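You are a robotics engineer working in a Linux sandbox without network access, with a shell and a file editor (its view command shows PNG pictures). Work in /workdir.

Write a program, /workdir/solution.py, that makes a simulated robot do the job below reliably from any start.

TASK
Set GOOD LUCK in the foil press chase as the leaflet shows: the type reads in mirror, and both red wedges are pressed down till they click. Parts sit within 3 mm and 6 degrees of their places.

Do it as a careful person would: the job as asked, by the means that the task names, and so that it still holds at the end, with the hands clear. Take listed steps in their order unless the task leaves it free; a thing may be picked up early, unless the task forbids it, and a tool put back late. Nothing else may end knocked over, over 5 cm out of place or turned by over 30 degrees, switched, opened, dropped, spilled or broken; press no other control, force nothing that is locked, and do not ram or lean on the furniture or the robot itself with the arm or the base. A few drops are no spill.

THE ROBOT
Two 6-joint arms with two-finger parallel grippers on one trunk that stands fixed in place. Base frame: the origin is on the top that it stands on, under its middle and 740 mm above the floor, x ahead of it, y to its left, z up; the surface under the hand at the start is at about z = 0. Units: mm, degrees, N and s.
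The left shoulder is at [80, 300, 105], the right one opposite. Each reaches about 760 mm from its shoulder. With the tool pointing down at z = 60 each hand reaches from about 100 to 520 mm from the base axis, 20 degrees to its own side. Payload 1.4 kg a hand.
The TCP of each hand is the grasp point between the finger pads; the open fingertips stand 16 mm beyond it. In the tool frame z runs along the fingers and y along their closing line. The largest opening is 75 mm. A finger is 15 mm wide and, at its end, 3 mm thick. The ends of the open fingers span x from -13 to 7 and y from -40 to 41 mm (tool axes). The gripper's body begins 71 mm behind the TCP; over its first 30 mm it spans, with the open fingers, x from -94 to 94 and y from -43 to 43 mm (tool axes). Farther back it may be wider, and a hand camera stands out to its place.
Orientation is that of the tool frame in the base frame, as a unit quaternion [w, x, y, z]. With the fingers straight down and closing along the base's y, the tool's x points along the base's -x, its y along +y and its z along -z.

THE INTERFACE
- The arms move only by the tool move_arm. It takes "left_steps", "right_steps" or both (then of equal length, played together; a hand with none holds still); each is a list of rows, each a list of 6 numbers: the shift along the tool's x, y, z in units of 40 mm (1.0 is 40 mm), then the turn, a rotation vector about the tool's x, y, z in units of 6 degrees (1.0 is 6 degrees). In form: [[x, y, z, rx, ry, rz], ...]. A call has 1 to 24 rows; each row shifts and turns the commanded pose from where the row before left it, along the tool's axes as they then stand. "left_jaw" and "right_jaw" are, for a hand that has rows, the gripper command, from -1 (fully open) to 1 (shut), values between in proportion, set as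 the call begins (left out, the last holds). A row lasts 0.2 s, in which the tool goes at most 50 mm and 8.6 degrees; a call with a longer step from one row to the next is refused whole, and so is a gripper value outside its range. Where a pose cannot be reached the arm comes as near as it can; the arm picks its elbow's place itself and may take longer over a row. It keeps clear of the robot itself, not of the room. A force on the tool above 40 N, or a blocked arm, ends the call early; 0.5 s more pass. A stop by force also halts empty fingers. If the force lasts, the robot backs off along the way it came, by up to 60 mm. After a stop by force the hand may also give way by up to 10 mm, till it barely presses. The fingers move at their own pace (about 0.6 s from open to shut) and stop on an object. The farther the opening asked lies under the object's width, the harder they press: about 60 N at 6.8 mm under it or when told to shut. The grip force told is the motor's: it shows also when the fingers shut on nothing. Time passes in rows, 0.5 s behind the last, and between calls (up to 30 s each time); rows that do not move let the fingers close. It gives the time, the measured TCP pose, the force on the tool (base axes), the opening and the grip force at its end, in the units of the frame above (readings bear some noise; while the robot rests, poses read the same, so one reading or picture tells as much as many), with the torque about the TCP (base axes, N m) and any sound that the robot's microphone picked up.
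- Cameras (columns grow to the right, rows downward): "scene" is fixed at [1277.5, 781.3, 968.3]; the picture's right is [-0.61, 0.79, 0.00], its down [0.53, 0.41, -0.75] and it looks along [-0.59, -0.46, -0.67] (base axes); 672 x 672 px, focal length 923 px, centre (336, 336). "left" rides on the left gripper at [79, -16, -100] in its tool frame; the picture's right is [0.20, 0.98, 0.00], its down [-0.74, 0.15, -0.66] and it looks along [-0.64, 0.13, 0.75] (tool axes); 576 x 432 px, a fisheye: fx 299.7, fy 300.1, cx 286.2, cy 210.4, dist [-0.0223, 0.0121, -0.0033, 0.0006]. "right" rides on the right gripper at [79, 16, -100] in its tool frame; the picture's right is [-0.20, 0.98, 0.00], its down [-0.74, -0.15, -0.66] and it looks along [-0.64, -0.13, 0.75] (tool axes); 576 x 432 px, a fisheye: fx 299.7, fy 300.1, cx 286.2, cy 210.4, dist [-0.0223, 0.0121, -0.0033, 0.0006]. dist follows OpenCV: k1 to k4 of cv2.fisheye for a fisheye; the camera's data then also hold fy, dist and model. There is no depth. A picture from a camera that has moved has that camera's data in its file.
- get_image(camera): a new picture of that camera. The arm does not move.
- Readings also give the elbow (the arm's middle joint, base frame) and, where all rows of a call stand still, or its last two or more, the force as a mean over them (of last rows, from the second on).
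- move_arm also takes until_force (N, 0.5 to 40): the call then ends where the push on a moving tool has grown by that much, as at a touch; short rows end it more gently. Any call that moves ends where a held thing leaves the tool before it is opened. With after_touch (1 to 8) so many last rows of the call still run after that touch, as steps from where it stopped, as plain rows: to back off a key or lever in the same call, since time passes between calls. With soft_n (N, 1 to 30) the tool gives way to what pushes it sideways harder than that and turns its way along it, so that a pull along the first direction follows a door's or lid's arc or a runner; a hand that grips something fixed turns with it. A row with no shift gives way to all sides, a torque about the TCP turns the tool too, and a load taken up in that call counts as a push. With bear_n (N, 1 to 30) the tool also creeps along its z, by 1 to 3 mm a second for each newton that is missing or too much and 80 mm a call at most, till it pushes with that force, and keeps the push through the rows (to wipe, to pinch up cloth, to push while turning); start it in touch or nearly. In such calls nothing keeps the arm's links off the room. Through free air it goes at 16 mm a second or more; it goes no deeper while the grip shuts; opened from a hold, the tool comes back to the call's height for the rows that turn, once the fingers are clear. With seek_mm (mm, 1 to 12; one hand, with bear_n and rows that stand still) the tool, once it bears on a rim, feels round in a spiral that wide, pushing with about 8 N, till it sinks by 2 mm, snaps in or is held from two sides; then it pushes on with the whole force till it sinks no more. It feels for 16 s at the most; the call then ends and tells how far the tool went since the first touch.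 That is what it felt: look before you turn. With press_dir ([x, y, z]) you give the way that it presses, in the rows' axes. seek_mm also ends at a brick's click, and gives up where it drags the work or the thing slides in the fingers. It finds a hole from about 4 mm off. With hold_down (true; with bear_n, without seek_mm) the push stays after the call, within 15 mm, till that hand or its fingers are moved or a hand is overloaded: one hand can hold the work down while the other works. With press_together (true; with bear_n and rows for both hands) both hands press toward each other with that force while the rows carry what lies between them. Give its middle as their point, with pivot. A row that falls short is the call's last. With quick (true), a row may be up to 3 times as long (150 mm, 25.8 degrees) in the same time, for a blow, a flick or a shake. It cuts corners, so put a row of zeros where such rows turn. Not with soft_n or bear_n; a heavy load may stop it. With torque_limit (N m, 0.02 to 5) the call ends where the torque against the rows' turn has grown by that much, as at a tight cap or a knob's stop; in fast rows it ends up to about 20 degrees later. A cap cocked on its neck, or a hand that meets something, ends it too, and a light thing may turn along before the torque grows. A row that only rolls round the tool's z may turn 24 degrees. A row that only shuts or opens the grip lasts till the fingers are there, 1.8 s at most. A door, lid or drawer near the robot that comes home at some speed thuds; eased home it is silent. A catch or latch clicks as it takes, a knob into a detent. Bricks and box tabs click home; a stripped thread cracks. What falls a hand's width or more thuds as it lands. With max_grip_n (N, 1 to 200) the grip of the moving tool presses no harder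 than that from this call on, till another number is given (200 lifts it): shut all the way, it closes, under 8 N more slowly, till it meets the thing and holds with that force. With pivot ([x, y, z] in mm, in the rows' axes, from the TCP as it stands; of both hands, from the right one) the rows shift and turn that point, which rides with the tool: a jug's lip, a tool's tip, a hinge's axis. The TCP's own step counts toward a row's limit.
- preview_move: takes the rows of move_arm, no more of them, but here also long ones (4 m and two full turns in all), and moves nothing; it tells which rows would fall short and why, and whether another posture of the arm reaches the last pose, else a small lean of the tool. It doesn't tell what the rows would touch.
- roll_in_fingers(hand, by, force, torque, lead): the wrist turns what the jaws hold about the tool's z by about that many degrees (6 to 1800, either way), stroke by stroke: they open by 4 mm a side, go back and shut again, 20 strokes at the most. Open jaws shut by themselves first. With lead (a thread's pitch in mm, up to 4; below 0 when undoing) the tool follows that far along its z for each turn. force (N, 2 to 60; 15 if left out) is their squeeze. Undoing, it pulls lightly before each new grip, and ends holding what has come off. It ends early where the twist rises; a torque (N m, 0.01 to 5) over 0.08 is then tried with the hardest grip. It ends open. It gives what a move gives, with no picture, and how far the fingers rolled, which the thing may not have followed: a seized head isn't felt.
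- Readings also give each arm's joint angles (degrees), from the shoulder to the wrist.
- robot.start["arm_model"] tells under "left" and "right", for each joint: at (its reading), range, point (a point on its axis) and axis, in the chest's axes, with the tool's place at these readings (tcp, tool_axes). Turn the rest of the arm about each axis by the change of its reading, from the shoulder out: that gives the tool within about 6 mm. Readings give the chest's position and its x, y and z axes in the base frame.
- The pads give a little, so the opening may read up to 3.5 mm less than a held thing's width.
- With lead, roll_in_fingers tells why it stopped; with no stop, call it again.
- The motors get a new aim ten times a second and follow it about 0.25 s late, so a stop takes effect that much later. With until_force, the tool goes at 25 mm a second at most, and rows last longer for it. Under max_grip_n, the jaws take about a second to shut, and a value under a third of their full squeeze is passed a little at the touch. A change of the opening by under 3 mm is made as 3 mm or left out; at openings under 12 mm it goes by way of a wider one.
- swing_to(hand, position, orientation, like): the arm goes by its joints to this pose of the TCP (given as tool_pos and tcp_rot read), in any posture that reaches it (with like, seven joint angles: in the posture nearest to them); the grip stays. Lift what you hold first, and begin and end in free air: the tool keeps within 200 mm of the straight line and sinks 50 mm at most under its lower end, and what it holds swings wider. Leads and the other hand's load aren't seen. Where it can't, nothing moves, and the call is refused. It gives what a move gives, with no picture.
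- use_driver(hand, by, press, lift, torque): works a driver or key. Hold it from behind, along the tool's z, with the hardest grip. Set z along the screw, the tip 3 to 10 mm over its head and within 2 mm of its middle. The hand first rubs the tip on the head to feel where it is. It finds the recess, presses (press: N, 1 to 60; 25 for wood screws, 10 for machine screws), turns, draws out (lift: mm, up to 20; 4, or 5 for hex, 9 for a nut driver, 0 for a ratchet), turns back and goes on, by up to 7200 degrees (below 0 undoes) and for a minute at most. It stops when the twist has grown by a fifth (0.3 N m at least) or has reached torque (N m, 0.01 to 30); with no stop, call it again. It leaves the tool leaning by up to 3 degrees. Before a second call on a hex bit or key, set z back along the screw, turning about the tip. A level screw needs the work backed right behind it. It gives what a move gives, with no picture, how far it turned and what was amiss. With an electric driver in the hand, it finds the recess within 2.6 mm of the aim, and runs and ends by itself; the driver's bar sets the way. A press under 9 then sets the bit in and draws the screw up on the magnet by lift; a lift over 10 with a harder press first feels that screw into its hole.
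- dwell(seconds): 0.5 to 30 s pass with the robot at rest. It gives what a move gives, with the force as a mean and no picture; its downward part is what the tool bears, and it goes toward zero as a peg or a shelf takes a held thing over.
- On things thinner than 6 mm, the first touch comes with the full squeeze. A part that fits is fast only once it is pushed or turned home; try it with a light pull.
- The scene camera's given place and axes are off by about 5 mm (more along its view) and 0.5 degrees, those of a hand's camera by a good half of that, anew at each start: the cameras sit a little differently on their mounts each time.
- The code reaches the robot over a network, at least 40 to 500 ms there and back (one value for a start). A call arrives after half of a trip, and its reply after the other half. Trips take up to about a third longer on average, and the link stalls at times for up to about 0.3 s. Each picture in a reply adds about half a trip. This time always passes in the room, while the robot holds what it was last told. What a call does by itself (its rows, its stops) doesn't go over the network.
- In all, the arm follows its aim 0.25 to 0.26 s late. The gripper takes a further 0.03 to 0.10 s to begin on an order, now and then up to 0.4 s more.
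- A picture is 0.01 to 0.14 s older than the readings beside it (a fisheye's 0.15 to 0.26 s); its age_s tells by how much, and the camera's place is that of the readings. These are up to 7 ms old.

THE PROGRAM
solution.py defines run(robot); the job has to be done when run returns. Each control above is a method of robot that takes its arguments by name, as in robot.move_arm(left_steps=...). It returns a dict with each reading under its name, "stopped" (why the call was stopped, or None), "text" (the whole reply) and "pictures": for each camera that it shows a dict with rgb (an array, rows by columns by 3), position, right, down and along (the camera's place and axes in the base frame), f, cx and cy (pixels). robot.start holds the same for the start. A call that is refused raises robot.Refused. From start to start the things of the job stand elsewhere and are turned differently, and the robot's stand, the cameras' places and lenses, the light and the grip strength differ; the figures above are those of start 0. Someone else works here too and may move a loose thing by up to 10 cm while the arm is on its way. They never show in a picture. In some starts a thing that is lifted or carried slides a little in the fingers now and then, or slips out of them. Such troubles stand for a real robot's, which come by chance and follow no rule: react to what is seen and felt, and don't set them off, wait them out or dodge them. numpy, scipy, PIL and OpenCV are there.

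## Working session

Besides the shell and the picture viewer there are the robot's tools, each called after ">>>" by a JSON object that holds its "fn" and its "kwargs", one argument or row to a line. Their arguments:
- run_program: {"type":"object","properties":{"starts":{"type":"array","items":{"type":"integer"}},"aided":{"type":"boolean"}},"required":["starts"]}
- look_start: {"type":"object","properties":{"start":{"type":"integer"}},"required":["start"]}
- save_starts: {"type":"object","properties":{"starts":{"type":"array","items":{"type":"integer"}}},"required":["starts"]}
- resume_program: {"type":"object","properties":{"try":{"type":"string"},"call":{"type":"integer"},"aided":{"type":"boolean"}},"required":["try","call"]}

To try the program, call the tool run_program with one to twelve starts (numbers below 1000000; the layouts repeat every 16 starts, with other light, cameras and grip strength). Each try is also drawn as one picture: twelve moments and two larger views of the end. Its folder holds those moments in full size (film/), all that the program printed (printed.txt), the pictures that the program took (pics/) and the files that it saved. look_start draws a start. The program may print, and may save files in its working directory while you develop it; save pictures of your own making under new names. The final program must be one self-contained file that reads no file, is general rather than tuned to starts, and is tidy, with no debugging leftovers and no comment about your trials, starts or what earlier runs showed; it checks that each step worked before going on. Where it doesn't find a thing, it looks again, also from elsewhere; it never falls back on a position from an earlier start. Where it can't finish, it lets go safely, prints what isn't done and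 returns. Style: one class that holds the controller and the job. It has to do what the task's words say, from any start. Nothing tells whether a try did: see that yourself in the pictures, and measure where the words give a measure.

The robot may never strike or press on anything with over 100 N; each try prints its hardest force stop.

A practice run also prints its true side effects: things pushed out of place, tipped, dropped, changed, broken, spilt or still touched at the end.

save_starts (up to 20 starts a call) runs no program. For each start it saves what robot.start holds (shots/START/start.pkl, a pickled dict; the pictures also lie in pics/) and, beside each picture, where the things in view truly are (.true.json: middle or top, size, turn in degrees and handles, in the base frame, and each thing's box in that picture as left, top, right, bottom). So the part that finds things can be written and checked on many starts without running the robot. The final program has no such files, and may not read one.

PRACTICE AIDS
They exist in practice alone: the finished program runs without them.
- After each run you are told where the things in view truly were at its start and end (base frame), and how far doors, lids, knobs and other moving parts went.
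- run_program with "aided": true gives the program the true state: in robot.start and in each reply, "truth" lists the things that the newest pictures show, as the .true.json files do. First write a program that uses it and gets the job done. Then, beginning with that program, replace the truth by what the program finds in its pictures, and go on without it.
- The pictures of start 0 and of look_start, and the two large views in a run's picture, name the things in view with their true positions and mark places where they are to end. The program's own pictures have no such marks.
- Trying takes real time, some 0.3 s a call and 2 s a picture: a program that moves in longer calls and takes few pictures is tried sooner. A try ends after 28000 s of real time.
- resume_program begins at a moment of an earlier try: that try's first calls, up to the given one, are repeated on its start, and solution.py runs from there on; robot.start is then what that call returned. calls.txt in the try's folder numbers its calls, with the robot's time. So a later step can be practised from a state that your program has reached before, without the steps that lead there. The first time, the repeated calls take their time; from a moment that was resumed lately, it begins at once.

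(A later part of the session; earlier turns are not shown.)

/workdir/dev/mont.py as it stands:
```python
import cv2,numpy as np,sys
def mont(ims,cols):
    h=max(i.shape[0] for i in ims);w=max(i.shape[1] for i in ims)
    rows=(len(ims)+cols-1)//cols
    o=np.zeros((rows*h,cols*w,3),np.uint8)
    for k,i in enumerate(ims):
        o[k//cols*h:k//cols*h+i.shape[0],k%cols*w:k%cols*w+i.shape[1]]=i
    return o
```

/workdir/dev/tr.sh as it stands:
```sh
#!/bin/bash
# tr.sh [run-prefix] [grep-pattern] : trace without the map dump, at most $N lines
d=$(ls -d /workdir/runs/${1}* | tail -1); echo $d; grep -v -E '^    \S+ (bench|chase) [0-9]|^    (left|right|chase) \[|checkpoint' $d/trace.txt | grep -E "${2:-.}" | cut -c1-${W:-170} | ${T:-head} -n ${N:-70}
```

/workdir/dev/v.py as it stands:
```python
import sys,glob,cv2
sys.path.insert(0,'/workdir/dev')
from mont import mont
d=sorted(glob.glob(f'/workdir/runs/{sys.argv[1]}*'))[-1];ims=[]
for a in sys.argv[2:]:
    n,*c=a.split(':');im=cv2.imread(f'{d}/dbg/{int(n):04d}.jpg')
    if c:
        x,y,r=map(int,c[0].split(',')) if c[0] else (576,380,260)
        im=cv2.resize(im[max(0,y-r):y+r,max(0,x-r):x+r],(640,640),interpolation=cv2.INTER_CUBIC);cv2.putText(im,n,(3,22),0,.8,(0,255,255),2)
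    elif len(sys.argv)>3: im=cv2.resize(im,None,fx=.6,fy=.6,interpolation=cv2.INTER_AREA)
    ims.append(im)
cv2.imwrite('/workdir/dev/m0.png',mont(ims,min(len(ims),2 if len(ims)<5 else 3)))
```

>>> {"fn": "run_program", "kwargs": {
  "starts": [31,18,20,16]
}}

```text
start 31: the program ran to its end; ended at 700 s after 411 calls; force stops 0; side effects: none; picture: runs/018_start31/film.png
truly, at the start (base frame, mm): line spacing bar middle [115.0, 16.0, 5.0], turned 54.0 degrees; end spacer middle [279.0, -355.0, 10.0], turned -145.0 degrees; letter g type block middle [412.0, 287.0, 12.0], turned -77.0 degrees; letter o type block middle [393.0, -88.0, 12.0], turned -145.0 degrees; letter o type block middle [394.0, 216.0, 12.0], turned -173.0 degrees; letter d type block middle [280.0, -165.0, 12.0], turned 86.0 degrees; end spacer middle [351.0, -273.0, 10.0], turned 1.0 degrees; letter l type block middle [434.0, 103.0, 12.0], turned 174.0 degrees; letter u type block middle [487.0, -214.0, 12.0], turned 141.0 degrees; letter c type block middle [359.0, -9.0, 12.0], turned 8.0 degrees; letter k type block middle [108.0, 131.0, 12.0], turned -48.0 degrees; locking wedge middle [439.0, -11.0, 7.0], turned -115.0 degrees; locking wedge middle [313.0, 148.0, 7.0], turned -155.0 degrees; letter t type block middle [310.0, -220.0, 12.0], turned -94.0 degrees; letter e type block middle [250.0, 160.0, 12.0], turned -90.0 degrees; leaflet middle [577.0, 70.0, 133.0], turned -89.0 degrees
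truly, at the end (base frame, mm): line spacing bar middle [285.0, 0.0, 11.0], turned 90.0 degrees; end spacer middle [263.0, -48.0, 16.0], turned -92.0 degrees; letter g type block middle [307.0, -35.0, 18.0], turned -90.0 degrees; letter o type block middle [307.0, 10.0, 18.0], turned -90.0 degrees; letter o type block middle [307.0, -13.0, 18.0], turned 90.0 degrees; letter d type block middle [306.0, 34.0, 18.0], turned -90.0 degrees; end spacer middle [306.0, -52.0, 20.0], turned 90.0 degrees; letter l type block middle [176.0, 3.0, 12.0], turned -149.0 degrees; letter u type block middle [487.0, -214.0, 12.0], turned 141.0 degrees; letter c type block middle [359.0, -9.0, 12.0], turned 8.0 degrees; letter k type block middle [108.0, 131.0, 12.0], turned -48.0 degrees; locking wedge middle [439.0, -11.0, 7.0], turned -115.0 degrees; locking wedge middle [313.0, 148.0, 7.0], turned -155.0 degrees; letter t type block middle [310.0, -220.0, 12.0], turned -94.0 degrees; letter e type block middle [250.0, 160.0, 12.0], turned -90.0 degrees; leaflet middle [577.0, 70.0, 133.0], turned -89.0 degrees
Stopped at the L: the L slipped out of the fingers. Not done: L, U, C, K, wedge, wedge

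start 18: the program ran to its end; ended at 564 s after 241 calls; force stops 0; side effects: none; picture: runs/018_start18/film.png
truly, at the start (base frame, mm): line spacing bar middle [153.0, 199.0, 5.0], turned 23.0 degrees; end spacer middle [143.0, -279.0, 10.0], turned -128.0 degrees; letter g type block middle [384.0, 130.0, 12.0], turned 94.0 degrees; letter o type block middle [202.0, 130.0, 12.0], turned -171.0 degrees; letter o type block middle [149.0, 82.0, 12.0], turned -154.0 degrees; letter d type block middle [192.0, -320.0, 12.0], turned -116.0 degrees; end spacer middle [150.0, -17.0, 10.0], turned -30.0 degrees; letter l type block middle [346.0, 175.0, 12.0], turned -51.0 degrees; letter u type block middle [228.0, -121.0, 12.0], turned 82.0 degrees; letter c type block middle [420.0, 1.0, 12.0], turned 31.0 degrees; letter k type block middle [234.0, 343.0, 12.0], turned -16.0 degrees; locking wedge middle [411.0, -81.0, 7.0], turned 122.0 degrees; locking wedge middle [408.0, -288.0, 7.0], turned 159.0 degrees; letter t type block middle [310.0, -220.0, 12.0], turned -94.0 degrees; letter e type block middle [250.0, 160.0, 12.0], turned -90.0 degrees; leaflet middle [589.0, -33.0, 133.0], turned -85.0 degrees
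truly, at the end (base frame, mm): line spacing bar middle [285.0, 0.0, 11.0], turned -90.0 degrees; end spacer middle [184.0, 25.0, 6.0], turned 84.0 degrees; letter g type block middle [384.0, 130.0, 12.0], turned 94.0 degrees; letter o type block middle [202.0, 130.0, 12.0], turned -171.0 degrees; letter o type block middle [149.0, 82.0, 12.0], turned -154.0 degrees; letter d type block middle [192.0, -320.0, 12.0], turned -116.0 degrees; end spacer middle [307.0, -42.0, 16.0], turned 88.0 degrees; letter l type block middle [346.0, 175.0, 12.0], turned -51.0 degrees; letter u type block middle [228.0, -121.0, 12.0], turned 82.0 degrees; letter c type block middle [420.0, 1.0, 12.0], turned 31.0 degrees; letter k type block middle [234.0, 343.0, 12.0], turned -16.0 degrees; locking wedge middle [411.0, -81.0, 7.0], turned 122.0 degrees; locking wedge middle [408.0, -288.0, 7.0], turned 159.0 degrees; letter t type block middle [310.0, -220.0, 12.0], turned -94.0 degrees; letter e type block middle [250.0, 160.0, 12.0], turned -90.0 degrees; leaflet middle [589.0, -33.0, 133.0], turned -85.0 degrees
Stopped at the spacer: it did not get into its seat. Not done: spacer, G, O, O, D, L, U, C, K, wedge, wedge

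start 20: the program ran to its end; ended at 903 s after 608 calls; force stops 0; side effects: none; picture: runs/018_start20/film.png
truly, at the start (base frame, mm): line spacing bar middle [396.0, 107.0, 5.0], turned -113.0 degrees; end spacer middle [396.0, -4.0, 10.0], turned 131.0 degrees; letter g type block middle [275.0, 236.0, 12.0], turned 126.0 degrees; letter o type block middle [159.0, 38.0, 12.0], turned -68.0 degrees; letter o type block middle [408.0, -172.0, 12.0], turned -121.0 degrees; letter d type block middle [199.0, 179.0, 12.0], turned -172.0 degrees; end spacer middle [329.0, -351.0, 10.0], turned -62.0 degrees; letter l type block middle [412.0, 341.0, 12.0], turned -129.0 degrees; letter u type block middle [75.0, -100.0, 12.0], turned 82.0 degrees; letter c type block middle [227.0, 390.0, 12.0], turned 118.0 degrees; letter k type block middle [358.0, 283.0, 12.0], turned 129.0 degrees; locking wedge middle [382.0, -255.0, 7.0], turned -71.0 degrees; locking wedge middle [470.0, -304.0, 7.0], turned -70.0 degrees; letter t type block middle [310.0, -220.0, 12.0], turned -94.0 degrees; letter e type block middle [250.0, 160.0, 12.0], turned -90.0 degrees; leaflet middle [584.0, 68.0, 133.0], turned -98.0 degrees
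truly, at the end (base frame, mm): line spacing bar middle [285.0, 0.0, 11.0], turned -90.0 degrees; end spacer middle [307.0, -52.0, 16.0], turned 90.0 degrees; letter g type block middle [307.0, -35.0, 18.0], turned -90.0 degrees; letter o type block middle [307.0, -13.0, 18.0], turned -90.0 degrees; letter d type block middle [307.0, 33.0, 18.0], turned -90.0 degrees; end spacer middle [263.0, -49.0, 12.0], turned -101.0 degrees; letter l type block middle [263.0, -29.0, 18.0], turned -90.0 degrees; letter u type block middle [75.0, -100.0, 12.0], turned 82.0 degrees; letter c type block middle [227.0, 390.0, 12.0], turned 118.0 degrees; letter k type block middle [358.0, 283.0, 12.0], turned 129.0 degrees; locking wedge middle [382.0, -255.0, 7.0], turned -71.0 degrees; locking wedge middle [470.0, -304.0, 7.0], turned -70.0 degrees; letter t type block middle [310.0, -220.0, 12.0], turned -94.0 degrees; letter e type block middle [250.0, 160.0, 12.0], turned -90.0 degrees; leaflet middle [584.0, 68.0, 133.0], turned -98.0 degrees
Stopped at the L: it would not go in. Not done: L, U, C, K, wedge, wedge

start 16: the program ran to its end; ended at 195 s after 107 calls; force stops 0; side effects: none; picture: runs/018_start16/film.png
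truly, at the start (base frame, mm): line spacing bar middle [796.0, 248.0, 5.0], turned -29.0 degrees; end spacer middle [299.0, 209.0, 10.0], turned 18.0 degrees; letter g type block middle [501.0, 42.0, 12.0], turned -46.0 degrees; letter o type block middle [703.0, 166.0, 12.0], turned -119.0 degrees; letter o type block middle [338.0, -5.0, 12.0], turned -145.0 degrees; letter d type block middle [445.0, 78.0, 12.0], turned 150.0 degrees; end spacer middle [220.0, 56.0, 10.0], turned 100.0 degrees; letter l type block middle [490.0, 345.0, 12.0], turned -11.0 degrees; letter u type block middle [105.0, 79.0, 12.0], turned 27.0 degrees; letter c type block middle [551.0, 95.0, 12.0], turned -80.0 degrees; letter k type block middle [652.0, 7.0, 12.0], turned -165.0 degrees; locking wedge middle [350.0, 264.0, 7.0], turned 55.0 degrees; leaflet middle [479.0, -148.0, 133.0], turned 180.0 degrees; letter t type block middle [230.0, 140.0, 12.0], turned 176.0 degrees; letter e type block middle [610.0, 200.0, 12.0], turned 180.0 degrees; leaflet middle [450.0, -571.0, 133.0], turned 0.0 degrees
truly, at the end (base frame, mm): line spacing bar middle [816.0, 240.0, 5.0], turned -31.0 degrees; letter g type block middle [501.0, 42.0, 12.0], turned -46.0 degrees; letter o type block middle [703.0, 166.0, 12.0], turned -119.0 degrees; letter o type block middle [338.0, -5.0, 12.0], turned -145.0 degrees; letter d type block middle [445.0, 78.0, 12.0], turned 150.0 degrees; end spacer middle [220.0, 56.0, 10.0], turned 100.0 degrees; letter l type block middle [490.0, 345.0, 12.0], turned -11.0 degrees; letter u type block middle [105.0, 79.0, 12.0], turned 27.0 degrees; letter c type block middle [551.0, 95.0, 12.0], turned -80.0 degrees; letter k type block middle [652.0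, 7.0, 12.0], turned -165.0 degrees; locking wedge middle [175.0, 189.0, 7.0], turned -71.0 degrees; letter e type block middle [610.0, 200.0, 12.0], turned 180.0 degrees; leaflet middle [479.0, -148.0, 133.0], turned 180.0 degrees; leaflet middle [450.0, -571.0, 133.0], turned 0.0 degrees
Stopped at the bar: out of reach, no free way. Not done: bar, spacer, spacer, G, O, O, D, L, U, C, K, wedge, wedge
  r = _umath_linalg.det(a, signature=signature)
rm/_rotation.pyx", line 1159, in scipy.spatial.transform._rotation.Rotation.from_matrix
    u, s, vh = gufunc(a, signature=signature)
               ~~~~~~^^^^^^^^^^^^^^^^^^^^^^^^
    raise LinAlgError("SVD did not converge")
numpy.linalg.LinAlgError: SVD did not converge
```

```bash
cd /workdir; N=60 W=150 dev/tr.sh 018_start31 'stage (spacer|G|bar)|SEATED|!|heard|STOP|held (spacer|L)'
```

```text
/workdir/runs/018_start31
    [69] stage bar at [-5.2 -3.8 15.1 -7.9  3.7  0.1] F [ 0.3  0.4 -2. ] open 17.4
    [71] stage bar at [-4.6 -3.9 14.7 -7.9  3.7  0.2] F [ 1.4 -0.8 -1.4] open 17.4
    [72] stage bar at [-4.8 -3.2 10.3 -7.9  3.5  0.2] F [-2.9  1.8  1.2] open 17.4
    [73] stage bar at [ 0.1 -0.5  5.3 -8.6  3.6 -0.1] F [-1.3 -1.2 -0.9] open 17.4
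    [74] stage bar at [-0.6 -2.   3.1 -8.5  1.5  0.3] F [ 0.7 -1.5 -1.7] open 17.4
    [75] stage bar at [ 0.3 -0.8  3.8 -9.   0.6 -0.4] F [-1.  -0.2 -0.8] open 17.4
    [76] stage bar at [-1.  -1.8 -1.2 -1.2  0.5  0.1] F [ 2.8 -0.8 -2. ] open 17.4
    [77] stage bar at [-1.7 -0.9 -1.6 -0.9  0.7  0.1] F [-3.1  1.1  2.2] open 17.4
[81] SEATED bar [-1.7  0.3 -1.4 -1.   0.7  0.2]
    held spacer True [ 1.2 -0.6  8.2 -0.  41.5  0. ] WIDE
    [92] stage spacer at [-4.2 -3.9 15.8 -6.9 -0.4  0. ] F [-0.7 -0.1 -0.1] open 24.2
    held spacer False [-0.  0. -0.  0.  0.  0.] 
    [94] stage spacer at [-4.4 -3.4 15.4 -6.9 -0.2  0.2] F [ 0.6  0.8 -0.2] open 24.2
    [95] stage spacer at [-4.6 -3.7  7.  -6.9 -0.1  0.1] F [ 0.7  0.1 -0.1] open 24.2
    [96] stage spacer at [-3.6  5.2  4.7 -6.9 -0.3  0.1] F [ 0.1  0.2 -0.5] open 24.2
    [97] stage spacer at [-3.9  1.2  3.2 -0.2  0.2  0.1] F [-0.2  0.4 -0.2] open 24.2
    [98] stage spacer at [-4.6  1.4  3.1  0.2  0.6  0.1] F [-0.3  1.1  1.2] open 24.2
    [99] stage spacer at [7.3 0.7 2.9 0.4 0.6 0.4] F [-2.2  1.8  1.1] open 24.2
    [100] stage spacer at [1.2 1.9 2.5 0.8 1.  0.2] F [2.  0.6 4.1] open 24.2
[104] SEATED spacer [1.2 1.9 2.5 0.8 1.  0.2]
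    held spacer True [ 2.2  0.2 12.7  0.1  8.6 -0. ] WIDE
    [167] stage spacer at [-2.6  3.8 14.2  6.8 -0.2 -0.2] F [ 0.5  0.3 -0.9] open 24.2
    held spacer True [-0.   0.1  0.   0.   0.2 -0. ] 
    [169] stage spacer at [-2.   3.3 13.9  6.8 -0.5 -0.3] F [0.9 0.3 0. ] open 24.2
    [170] stage spacer at [-3.2  3.9  8.   7.  -0.2 -0.3] F [0.8 0.2 0.7] open 24.2
    [171] stage spacer at [-3.1 -6.3  3.6  6.6 -0.5 -0.2] F [-0.5  1.  -0.7] open 24.2
    [172] stage spacer at [-4.7 -0.9  2.8  0.4 -0.1 -0.2] F [ 0.8 -0.7 -0.4] open 24.2
    [173] stage spacer at [-4.   0.3  1.8  0.4 -0.1 -0.2] F [-0.2 -0.2  0.7] open 24.2
    [174] stage spacer at [10.9  0.8 -1.   0.  -0.5 -0.3] F [-1.4  0.2 -0.4] open 24.2
    [175] stage spacer at [ 4.7  0.7 -2.5 -0.  -0.3 -0.1] F [ 1.8 -0.9  0.4] open 24.2
[179] SEATED spacer [ 4.7  0.7 -2.5 -0.  -0.3 -0.1]
    [191] stage G at [-5.3 -3.5 13.8 -6.9  0.4  0.1] F [ 0.2 -0.3  0. ] open 24.8
    [193] stage G at [-4.8 -3.3 13.7 -6.8  0.3 -0. ] F [ 0.8 -0.7 -1. ] open 24.8
    [194] stage G at [-5.3 -3.4  8.4 -6.8  0.3 -0. ] F [3.6 1.3 3.7] open 24.8
    [195] stage G at [-7.4  0.2  2.6 -7.9  1.1 -0.1] F [-1.2 -2.  -1.4] open 24.8
    [196] stage G at [-5.8 -1.1  0.4 -0.7  0.5 -0.2] F [-0.6 -0.2 -0.4] open 24.8
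    [197] stage G at [-5.5 -0.9  0.3 -0.6  0.3 -0.2] F [1.7 2.3 1.3] open 24.8
    [198] stage G at [ 0.9 -1.8  0.2 -0.5  1.6 -0.1] F [-3.  -0.3  0.1] open 24.8
    [199] stage G at [-0.2 -0.7 -0.1  0.1  0.8  0.1] F [1.6 1.  2.3] open 24.8
[203] SEATED G [-1.1 -0.4  0.3 -0.1  0.5 -0.2]
[226] SEATED O [-1.1 -0.5 -0.1  0.   0.3  0.7]
[250] SEATED O [-1.5 -0.4 -0.1 -0.1  0.6  1.4]
[278] SEATED D [-2.8 -0.7  1.2 -0.2  0.4  0.7]
  [290] STOPPED stopped in row 14 (left hand): the held thing left the tool; the commanded pose is now the measured one
[290] !! the L slipped out of the fingers
[290] ! set_down raised the L slipped out of the fingers
[409] ! set_part raised the L slipped out of the fingers
```

```bash
cd /workdir && python dev/v.py 018_start31 85:576,400,200 87:576,440,200 91:576,440,200 93:576,440,200 104:576,340,200 166:576,440,200; sed -n '/^\[81\] SEATED/,/^\[104\]/p' runs/018_start31/trace.txt | grep -v stage | cut -c1-170;  sed -n '/^\[104\] SEATED/,/^\[179\]/p' runs/018_start31/trace.txt | grep -v -E 'stage|survey' | cut -c1-170 | head -60
```

```text
[81] SEATED bar [-1.7  0.3 -1.4 -1.   0.7  0.2]
[81] checkpoint
[81] 155s > set_part spacer [52.3 22.   6. ]h0
[81] 155s > survey fn [286.4   -2.32  16.  ] 90 8
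[81] < survey <spacer> <spacer> <spacer> cpu 0.0
[81] 155s > plan <spacer> [52.3 22.   6. ]h0 0
[81] < plan <right lean 5 seats True n 1 skew 0 goal [308. -55.]> cpu 1.1
[81] 155s > plan <spacer> [52.3 22.   6. ]h0 0
[81] < plan <right lean 5 seats True n 1 skew 0 goal [308. -55.]> cpu 0.9
[81] 155s > plan <spacer> [52.3 22.   6. ]h0 0
[81] < plan <left lean 30 seats False n 2 skew 0 goal [180.   0.]> cpu 0.7
[81] 155s > pick <spacer> <right lean 5 seats True n 1 skew 0 goal [308. -55.]>
  [84] look right [ 348.6 -276.5   64.6]h-179 - L T D wedge spacer spacer O   0.5s
  [86] look right [ 350.6 -276.2   28.9]h-180 - - spacer   0.1s
[89] < pick True cpu 0.6
[89] 172s > insert <spacer> [52.3 22.   6. ]h0 [308.3 -54.6   6. ]h90
    held spacer True [ 1.2 -0.6  8.2 -0.  41.5  0. ] WIDE
  [91] look right [308.8 -56.3  70.9]h-90 C L C wedge spacer^ bar* O   0.4s
[91] 176s > enter <spacer> [52.3 22.   6. ]h0 0
    held spacer False [-0.  0. -0.  0.  0.  0.] 
  [93] look right [307.  -62.4  52.4]h-97 C -    0.1s
[100] < enter True cpu 0.2
  [104] look right [308.4 -84.6  72.7]h-90 C L    0.2s
[104] < insert True cpu 0.9
[104] SEATED spacer [1.2 1.9 2.5 0.8 1.  0.2]
[104] checkpoint
[104] 200s > set_part spacer [ 52.3 -22.    6. ]h0
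[104] 200s > plan <spacer> [ 52.3 -22.    6. ]h0 0
[104] < plan <right lean 5 seats True n 1 skew 0 goal [264. -55.]> cpu 1.0
[104] 200s > plan <spacer> [ 52.3 -22.    6. ]h0 0
[104] < plan <left lean 25 seats False n 2 skew 0 goal [180.   0.]> cpu 0.7
[105] 200s > pick <spacer> <right lean 5 seats True n 1 skew 0 goal [264. -55.]>
  [109] look right [ 279.2 -357.    65.5]h-145 C - T D  GONE ['spacer'] 0.3s
[109] < pick False cpu 0.3
[109] 208s > plan <spacer> [ 52.3 -22.    6. ]h0 0
[109] < plan <left lean 25 seats False n 2 skew 0 goal [180.   0.]> cpu 0.7
[111] 212s > pick <spacer> <left lean 25 seats False n 2 skew 0 goal [180.   0.]>
  [114] look left [458.1 213.   63.6]h-171 - L L O G spacer   0.3s
  [116] look left [459.1 207.7  28.7]h-178 - - spacer   0.1s
[120] < pick False cpu 0.5
  [123] look left [424.6 200.6  86.7]h165 - L wedge L O G   0.5s
  [125] look left [348.6 221.   90.3]h165 C L C wedge wedge O   0.7s
  [127] look left [349.7 222.7  89. ]h121 C - E wedge L O bar* G   0.4s
  [129] look left [438.4 297.   88.9]h90 - - E G   0.2s
  [131] look left [351.1 378.2  89.1]h105 - -    0.2s
  [133] look left [328.6  32.7  88. ]h135 C L D C wedge L O   0.5s
  [136] look left [171.5 108.3  88.6]h165 C - wedge K   0.4s
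  [139] look left [380.8 -27.6  91.4]h135 - L T D C wedge L O   0.5s
  [142] look left [211.4  39.  129.8]h121 C L D E wedge L O bar* O   0.5s
  [145] look left [287.4 -98.2  90.5]h120 C L T D C wedge O   0.6s
  [147] look left [249.5 187.8 130.8]h105 C - E wedge O K G   0.8s
  [149] look left [271.9 356.5  89.3]h105 - - K   0.2s
  [153] look right [ 359.3 -302.6   90.6]h135 - - U NEW [('spacer', 0, 203, -378)]  0.2s
[153] 280s > plan <spacer> [ 52.3 -22.    6. ]h0 0
[153] < plan <right lean -5 seats True n 1 skew 0 goal [264. -54.]> cpu 1.0
[154] 280s > pick <spacer> <right lean -5 seats True n 1 skew 0 goal [264. -54.]>
  [158] look right [ 205.7 -376.9   65.8]h-144 C - spacer   0.2s
  [160] look right [ 203.1 -379.3   28.5]h-144 C - spacer   0.1s
[163] < pick True cpu 0.5
[163] 296s > insert <spacer> [ 52.3 -22.    6. ]h0 [264.4 -54.3   6. ]h90
    held spacer True [ 2.2  0.2 12.7  0.1  8.6 -0. ] WIDE
  [166] look right [267.3 -54.5  70.6]h-90 C L C wedge spacer* K O spacer^   0.4s
[166] 300s > enter <spacer> [ 52.3 -22.    6. ]h0 0
    held spacer True [-0.   0.1  0.   0.   0.2 -0. ] 
  [168] look right [263.8 -52.   58.8]h-90 C - spacer^   0.1s
[175] < enter True cpu 0.2
  [179] look right [266.3 -58.8  77.3]h-90 C L C wedge spacer* K O   0.6s
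[179] < insert True cpu 1.3[ WARN:0@0.013] global loadsave.cpp:275 findDecoder imread_('/workdir/runs/018_start31/dbg/0085.jpg'): can't open/read file: check file path/integrity
Traceback (most recent call last):
  File "/workdir/dev/v.py", line 9, in <module>
    im=cv2.resize(im[max(0,y-r):y+r,max(0,x-r):x+r],(640,640),interpolation=cv2.INTER_CUBIC);cv2.putText(im,n,(3,22),0,.8,(0,255,255),2)
                  ~~^^^^^^^^^^^^^^^^^^^^^^^^^^^^^^^
TypeError: 'NoneType' object is not subscriptable
```

```bash
cd /workdir && ls && wc -l src/*.py && ls runs | tail -20
```

```text
dev
pics
runs
shots
solution.py
src
start0
   79 src/a_geom.py
  139 src/b_arm.py
  296 src/c_shapes.py
  183 src/d_vision.py
  126 src/d_vision2.py
  256 src/e_state.py
  162 src/f_motion.py
  134 src/g_plan.py
  240 src/g_plan2.py
  103 src/h_job.py
 1718 total
005_start12
006_start12
007_start12
008_start0
008_start1
008_start12
008_start15
009_start12
010_start12
011_start12
012_start12
013_start12
014_start12
015_start12
016_start12
017_start12
018_start16
018_start18
018_start20
018_start31
```

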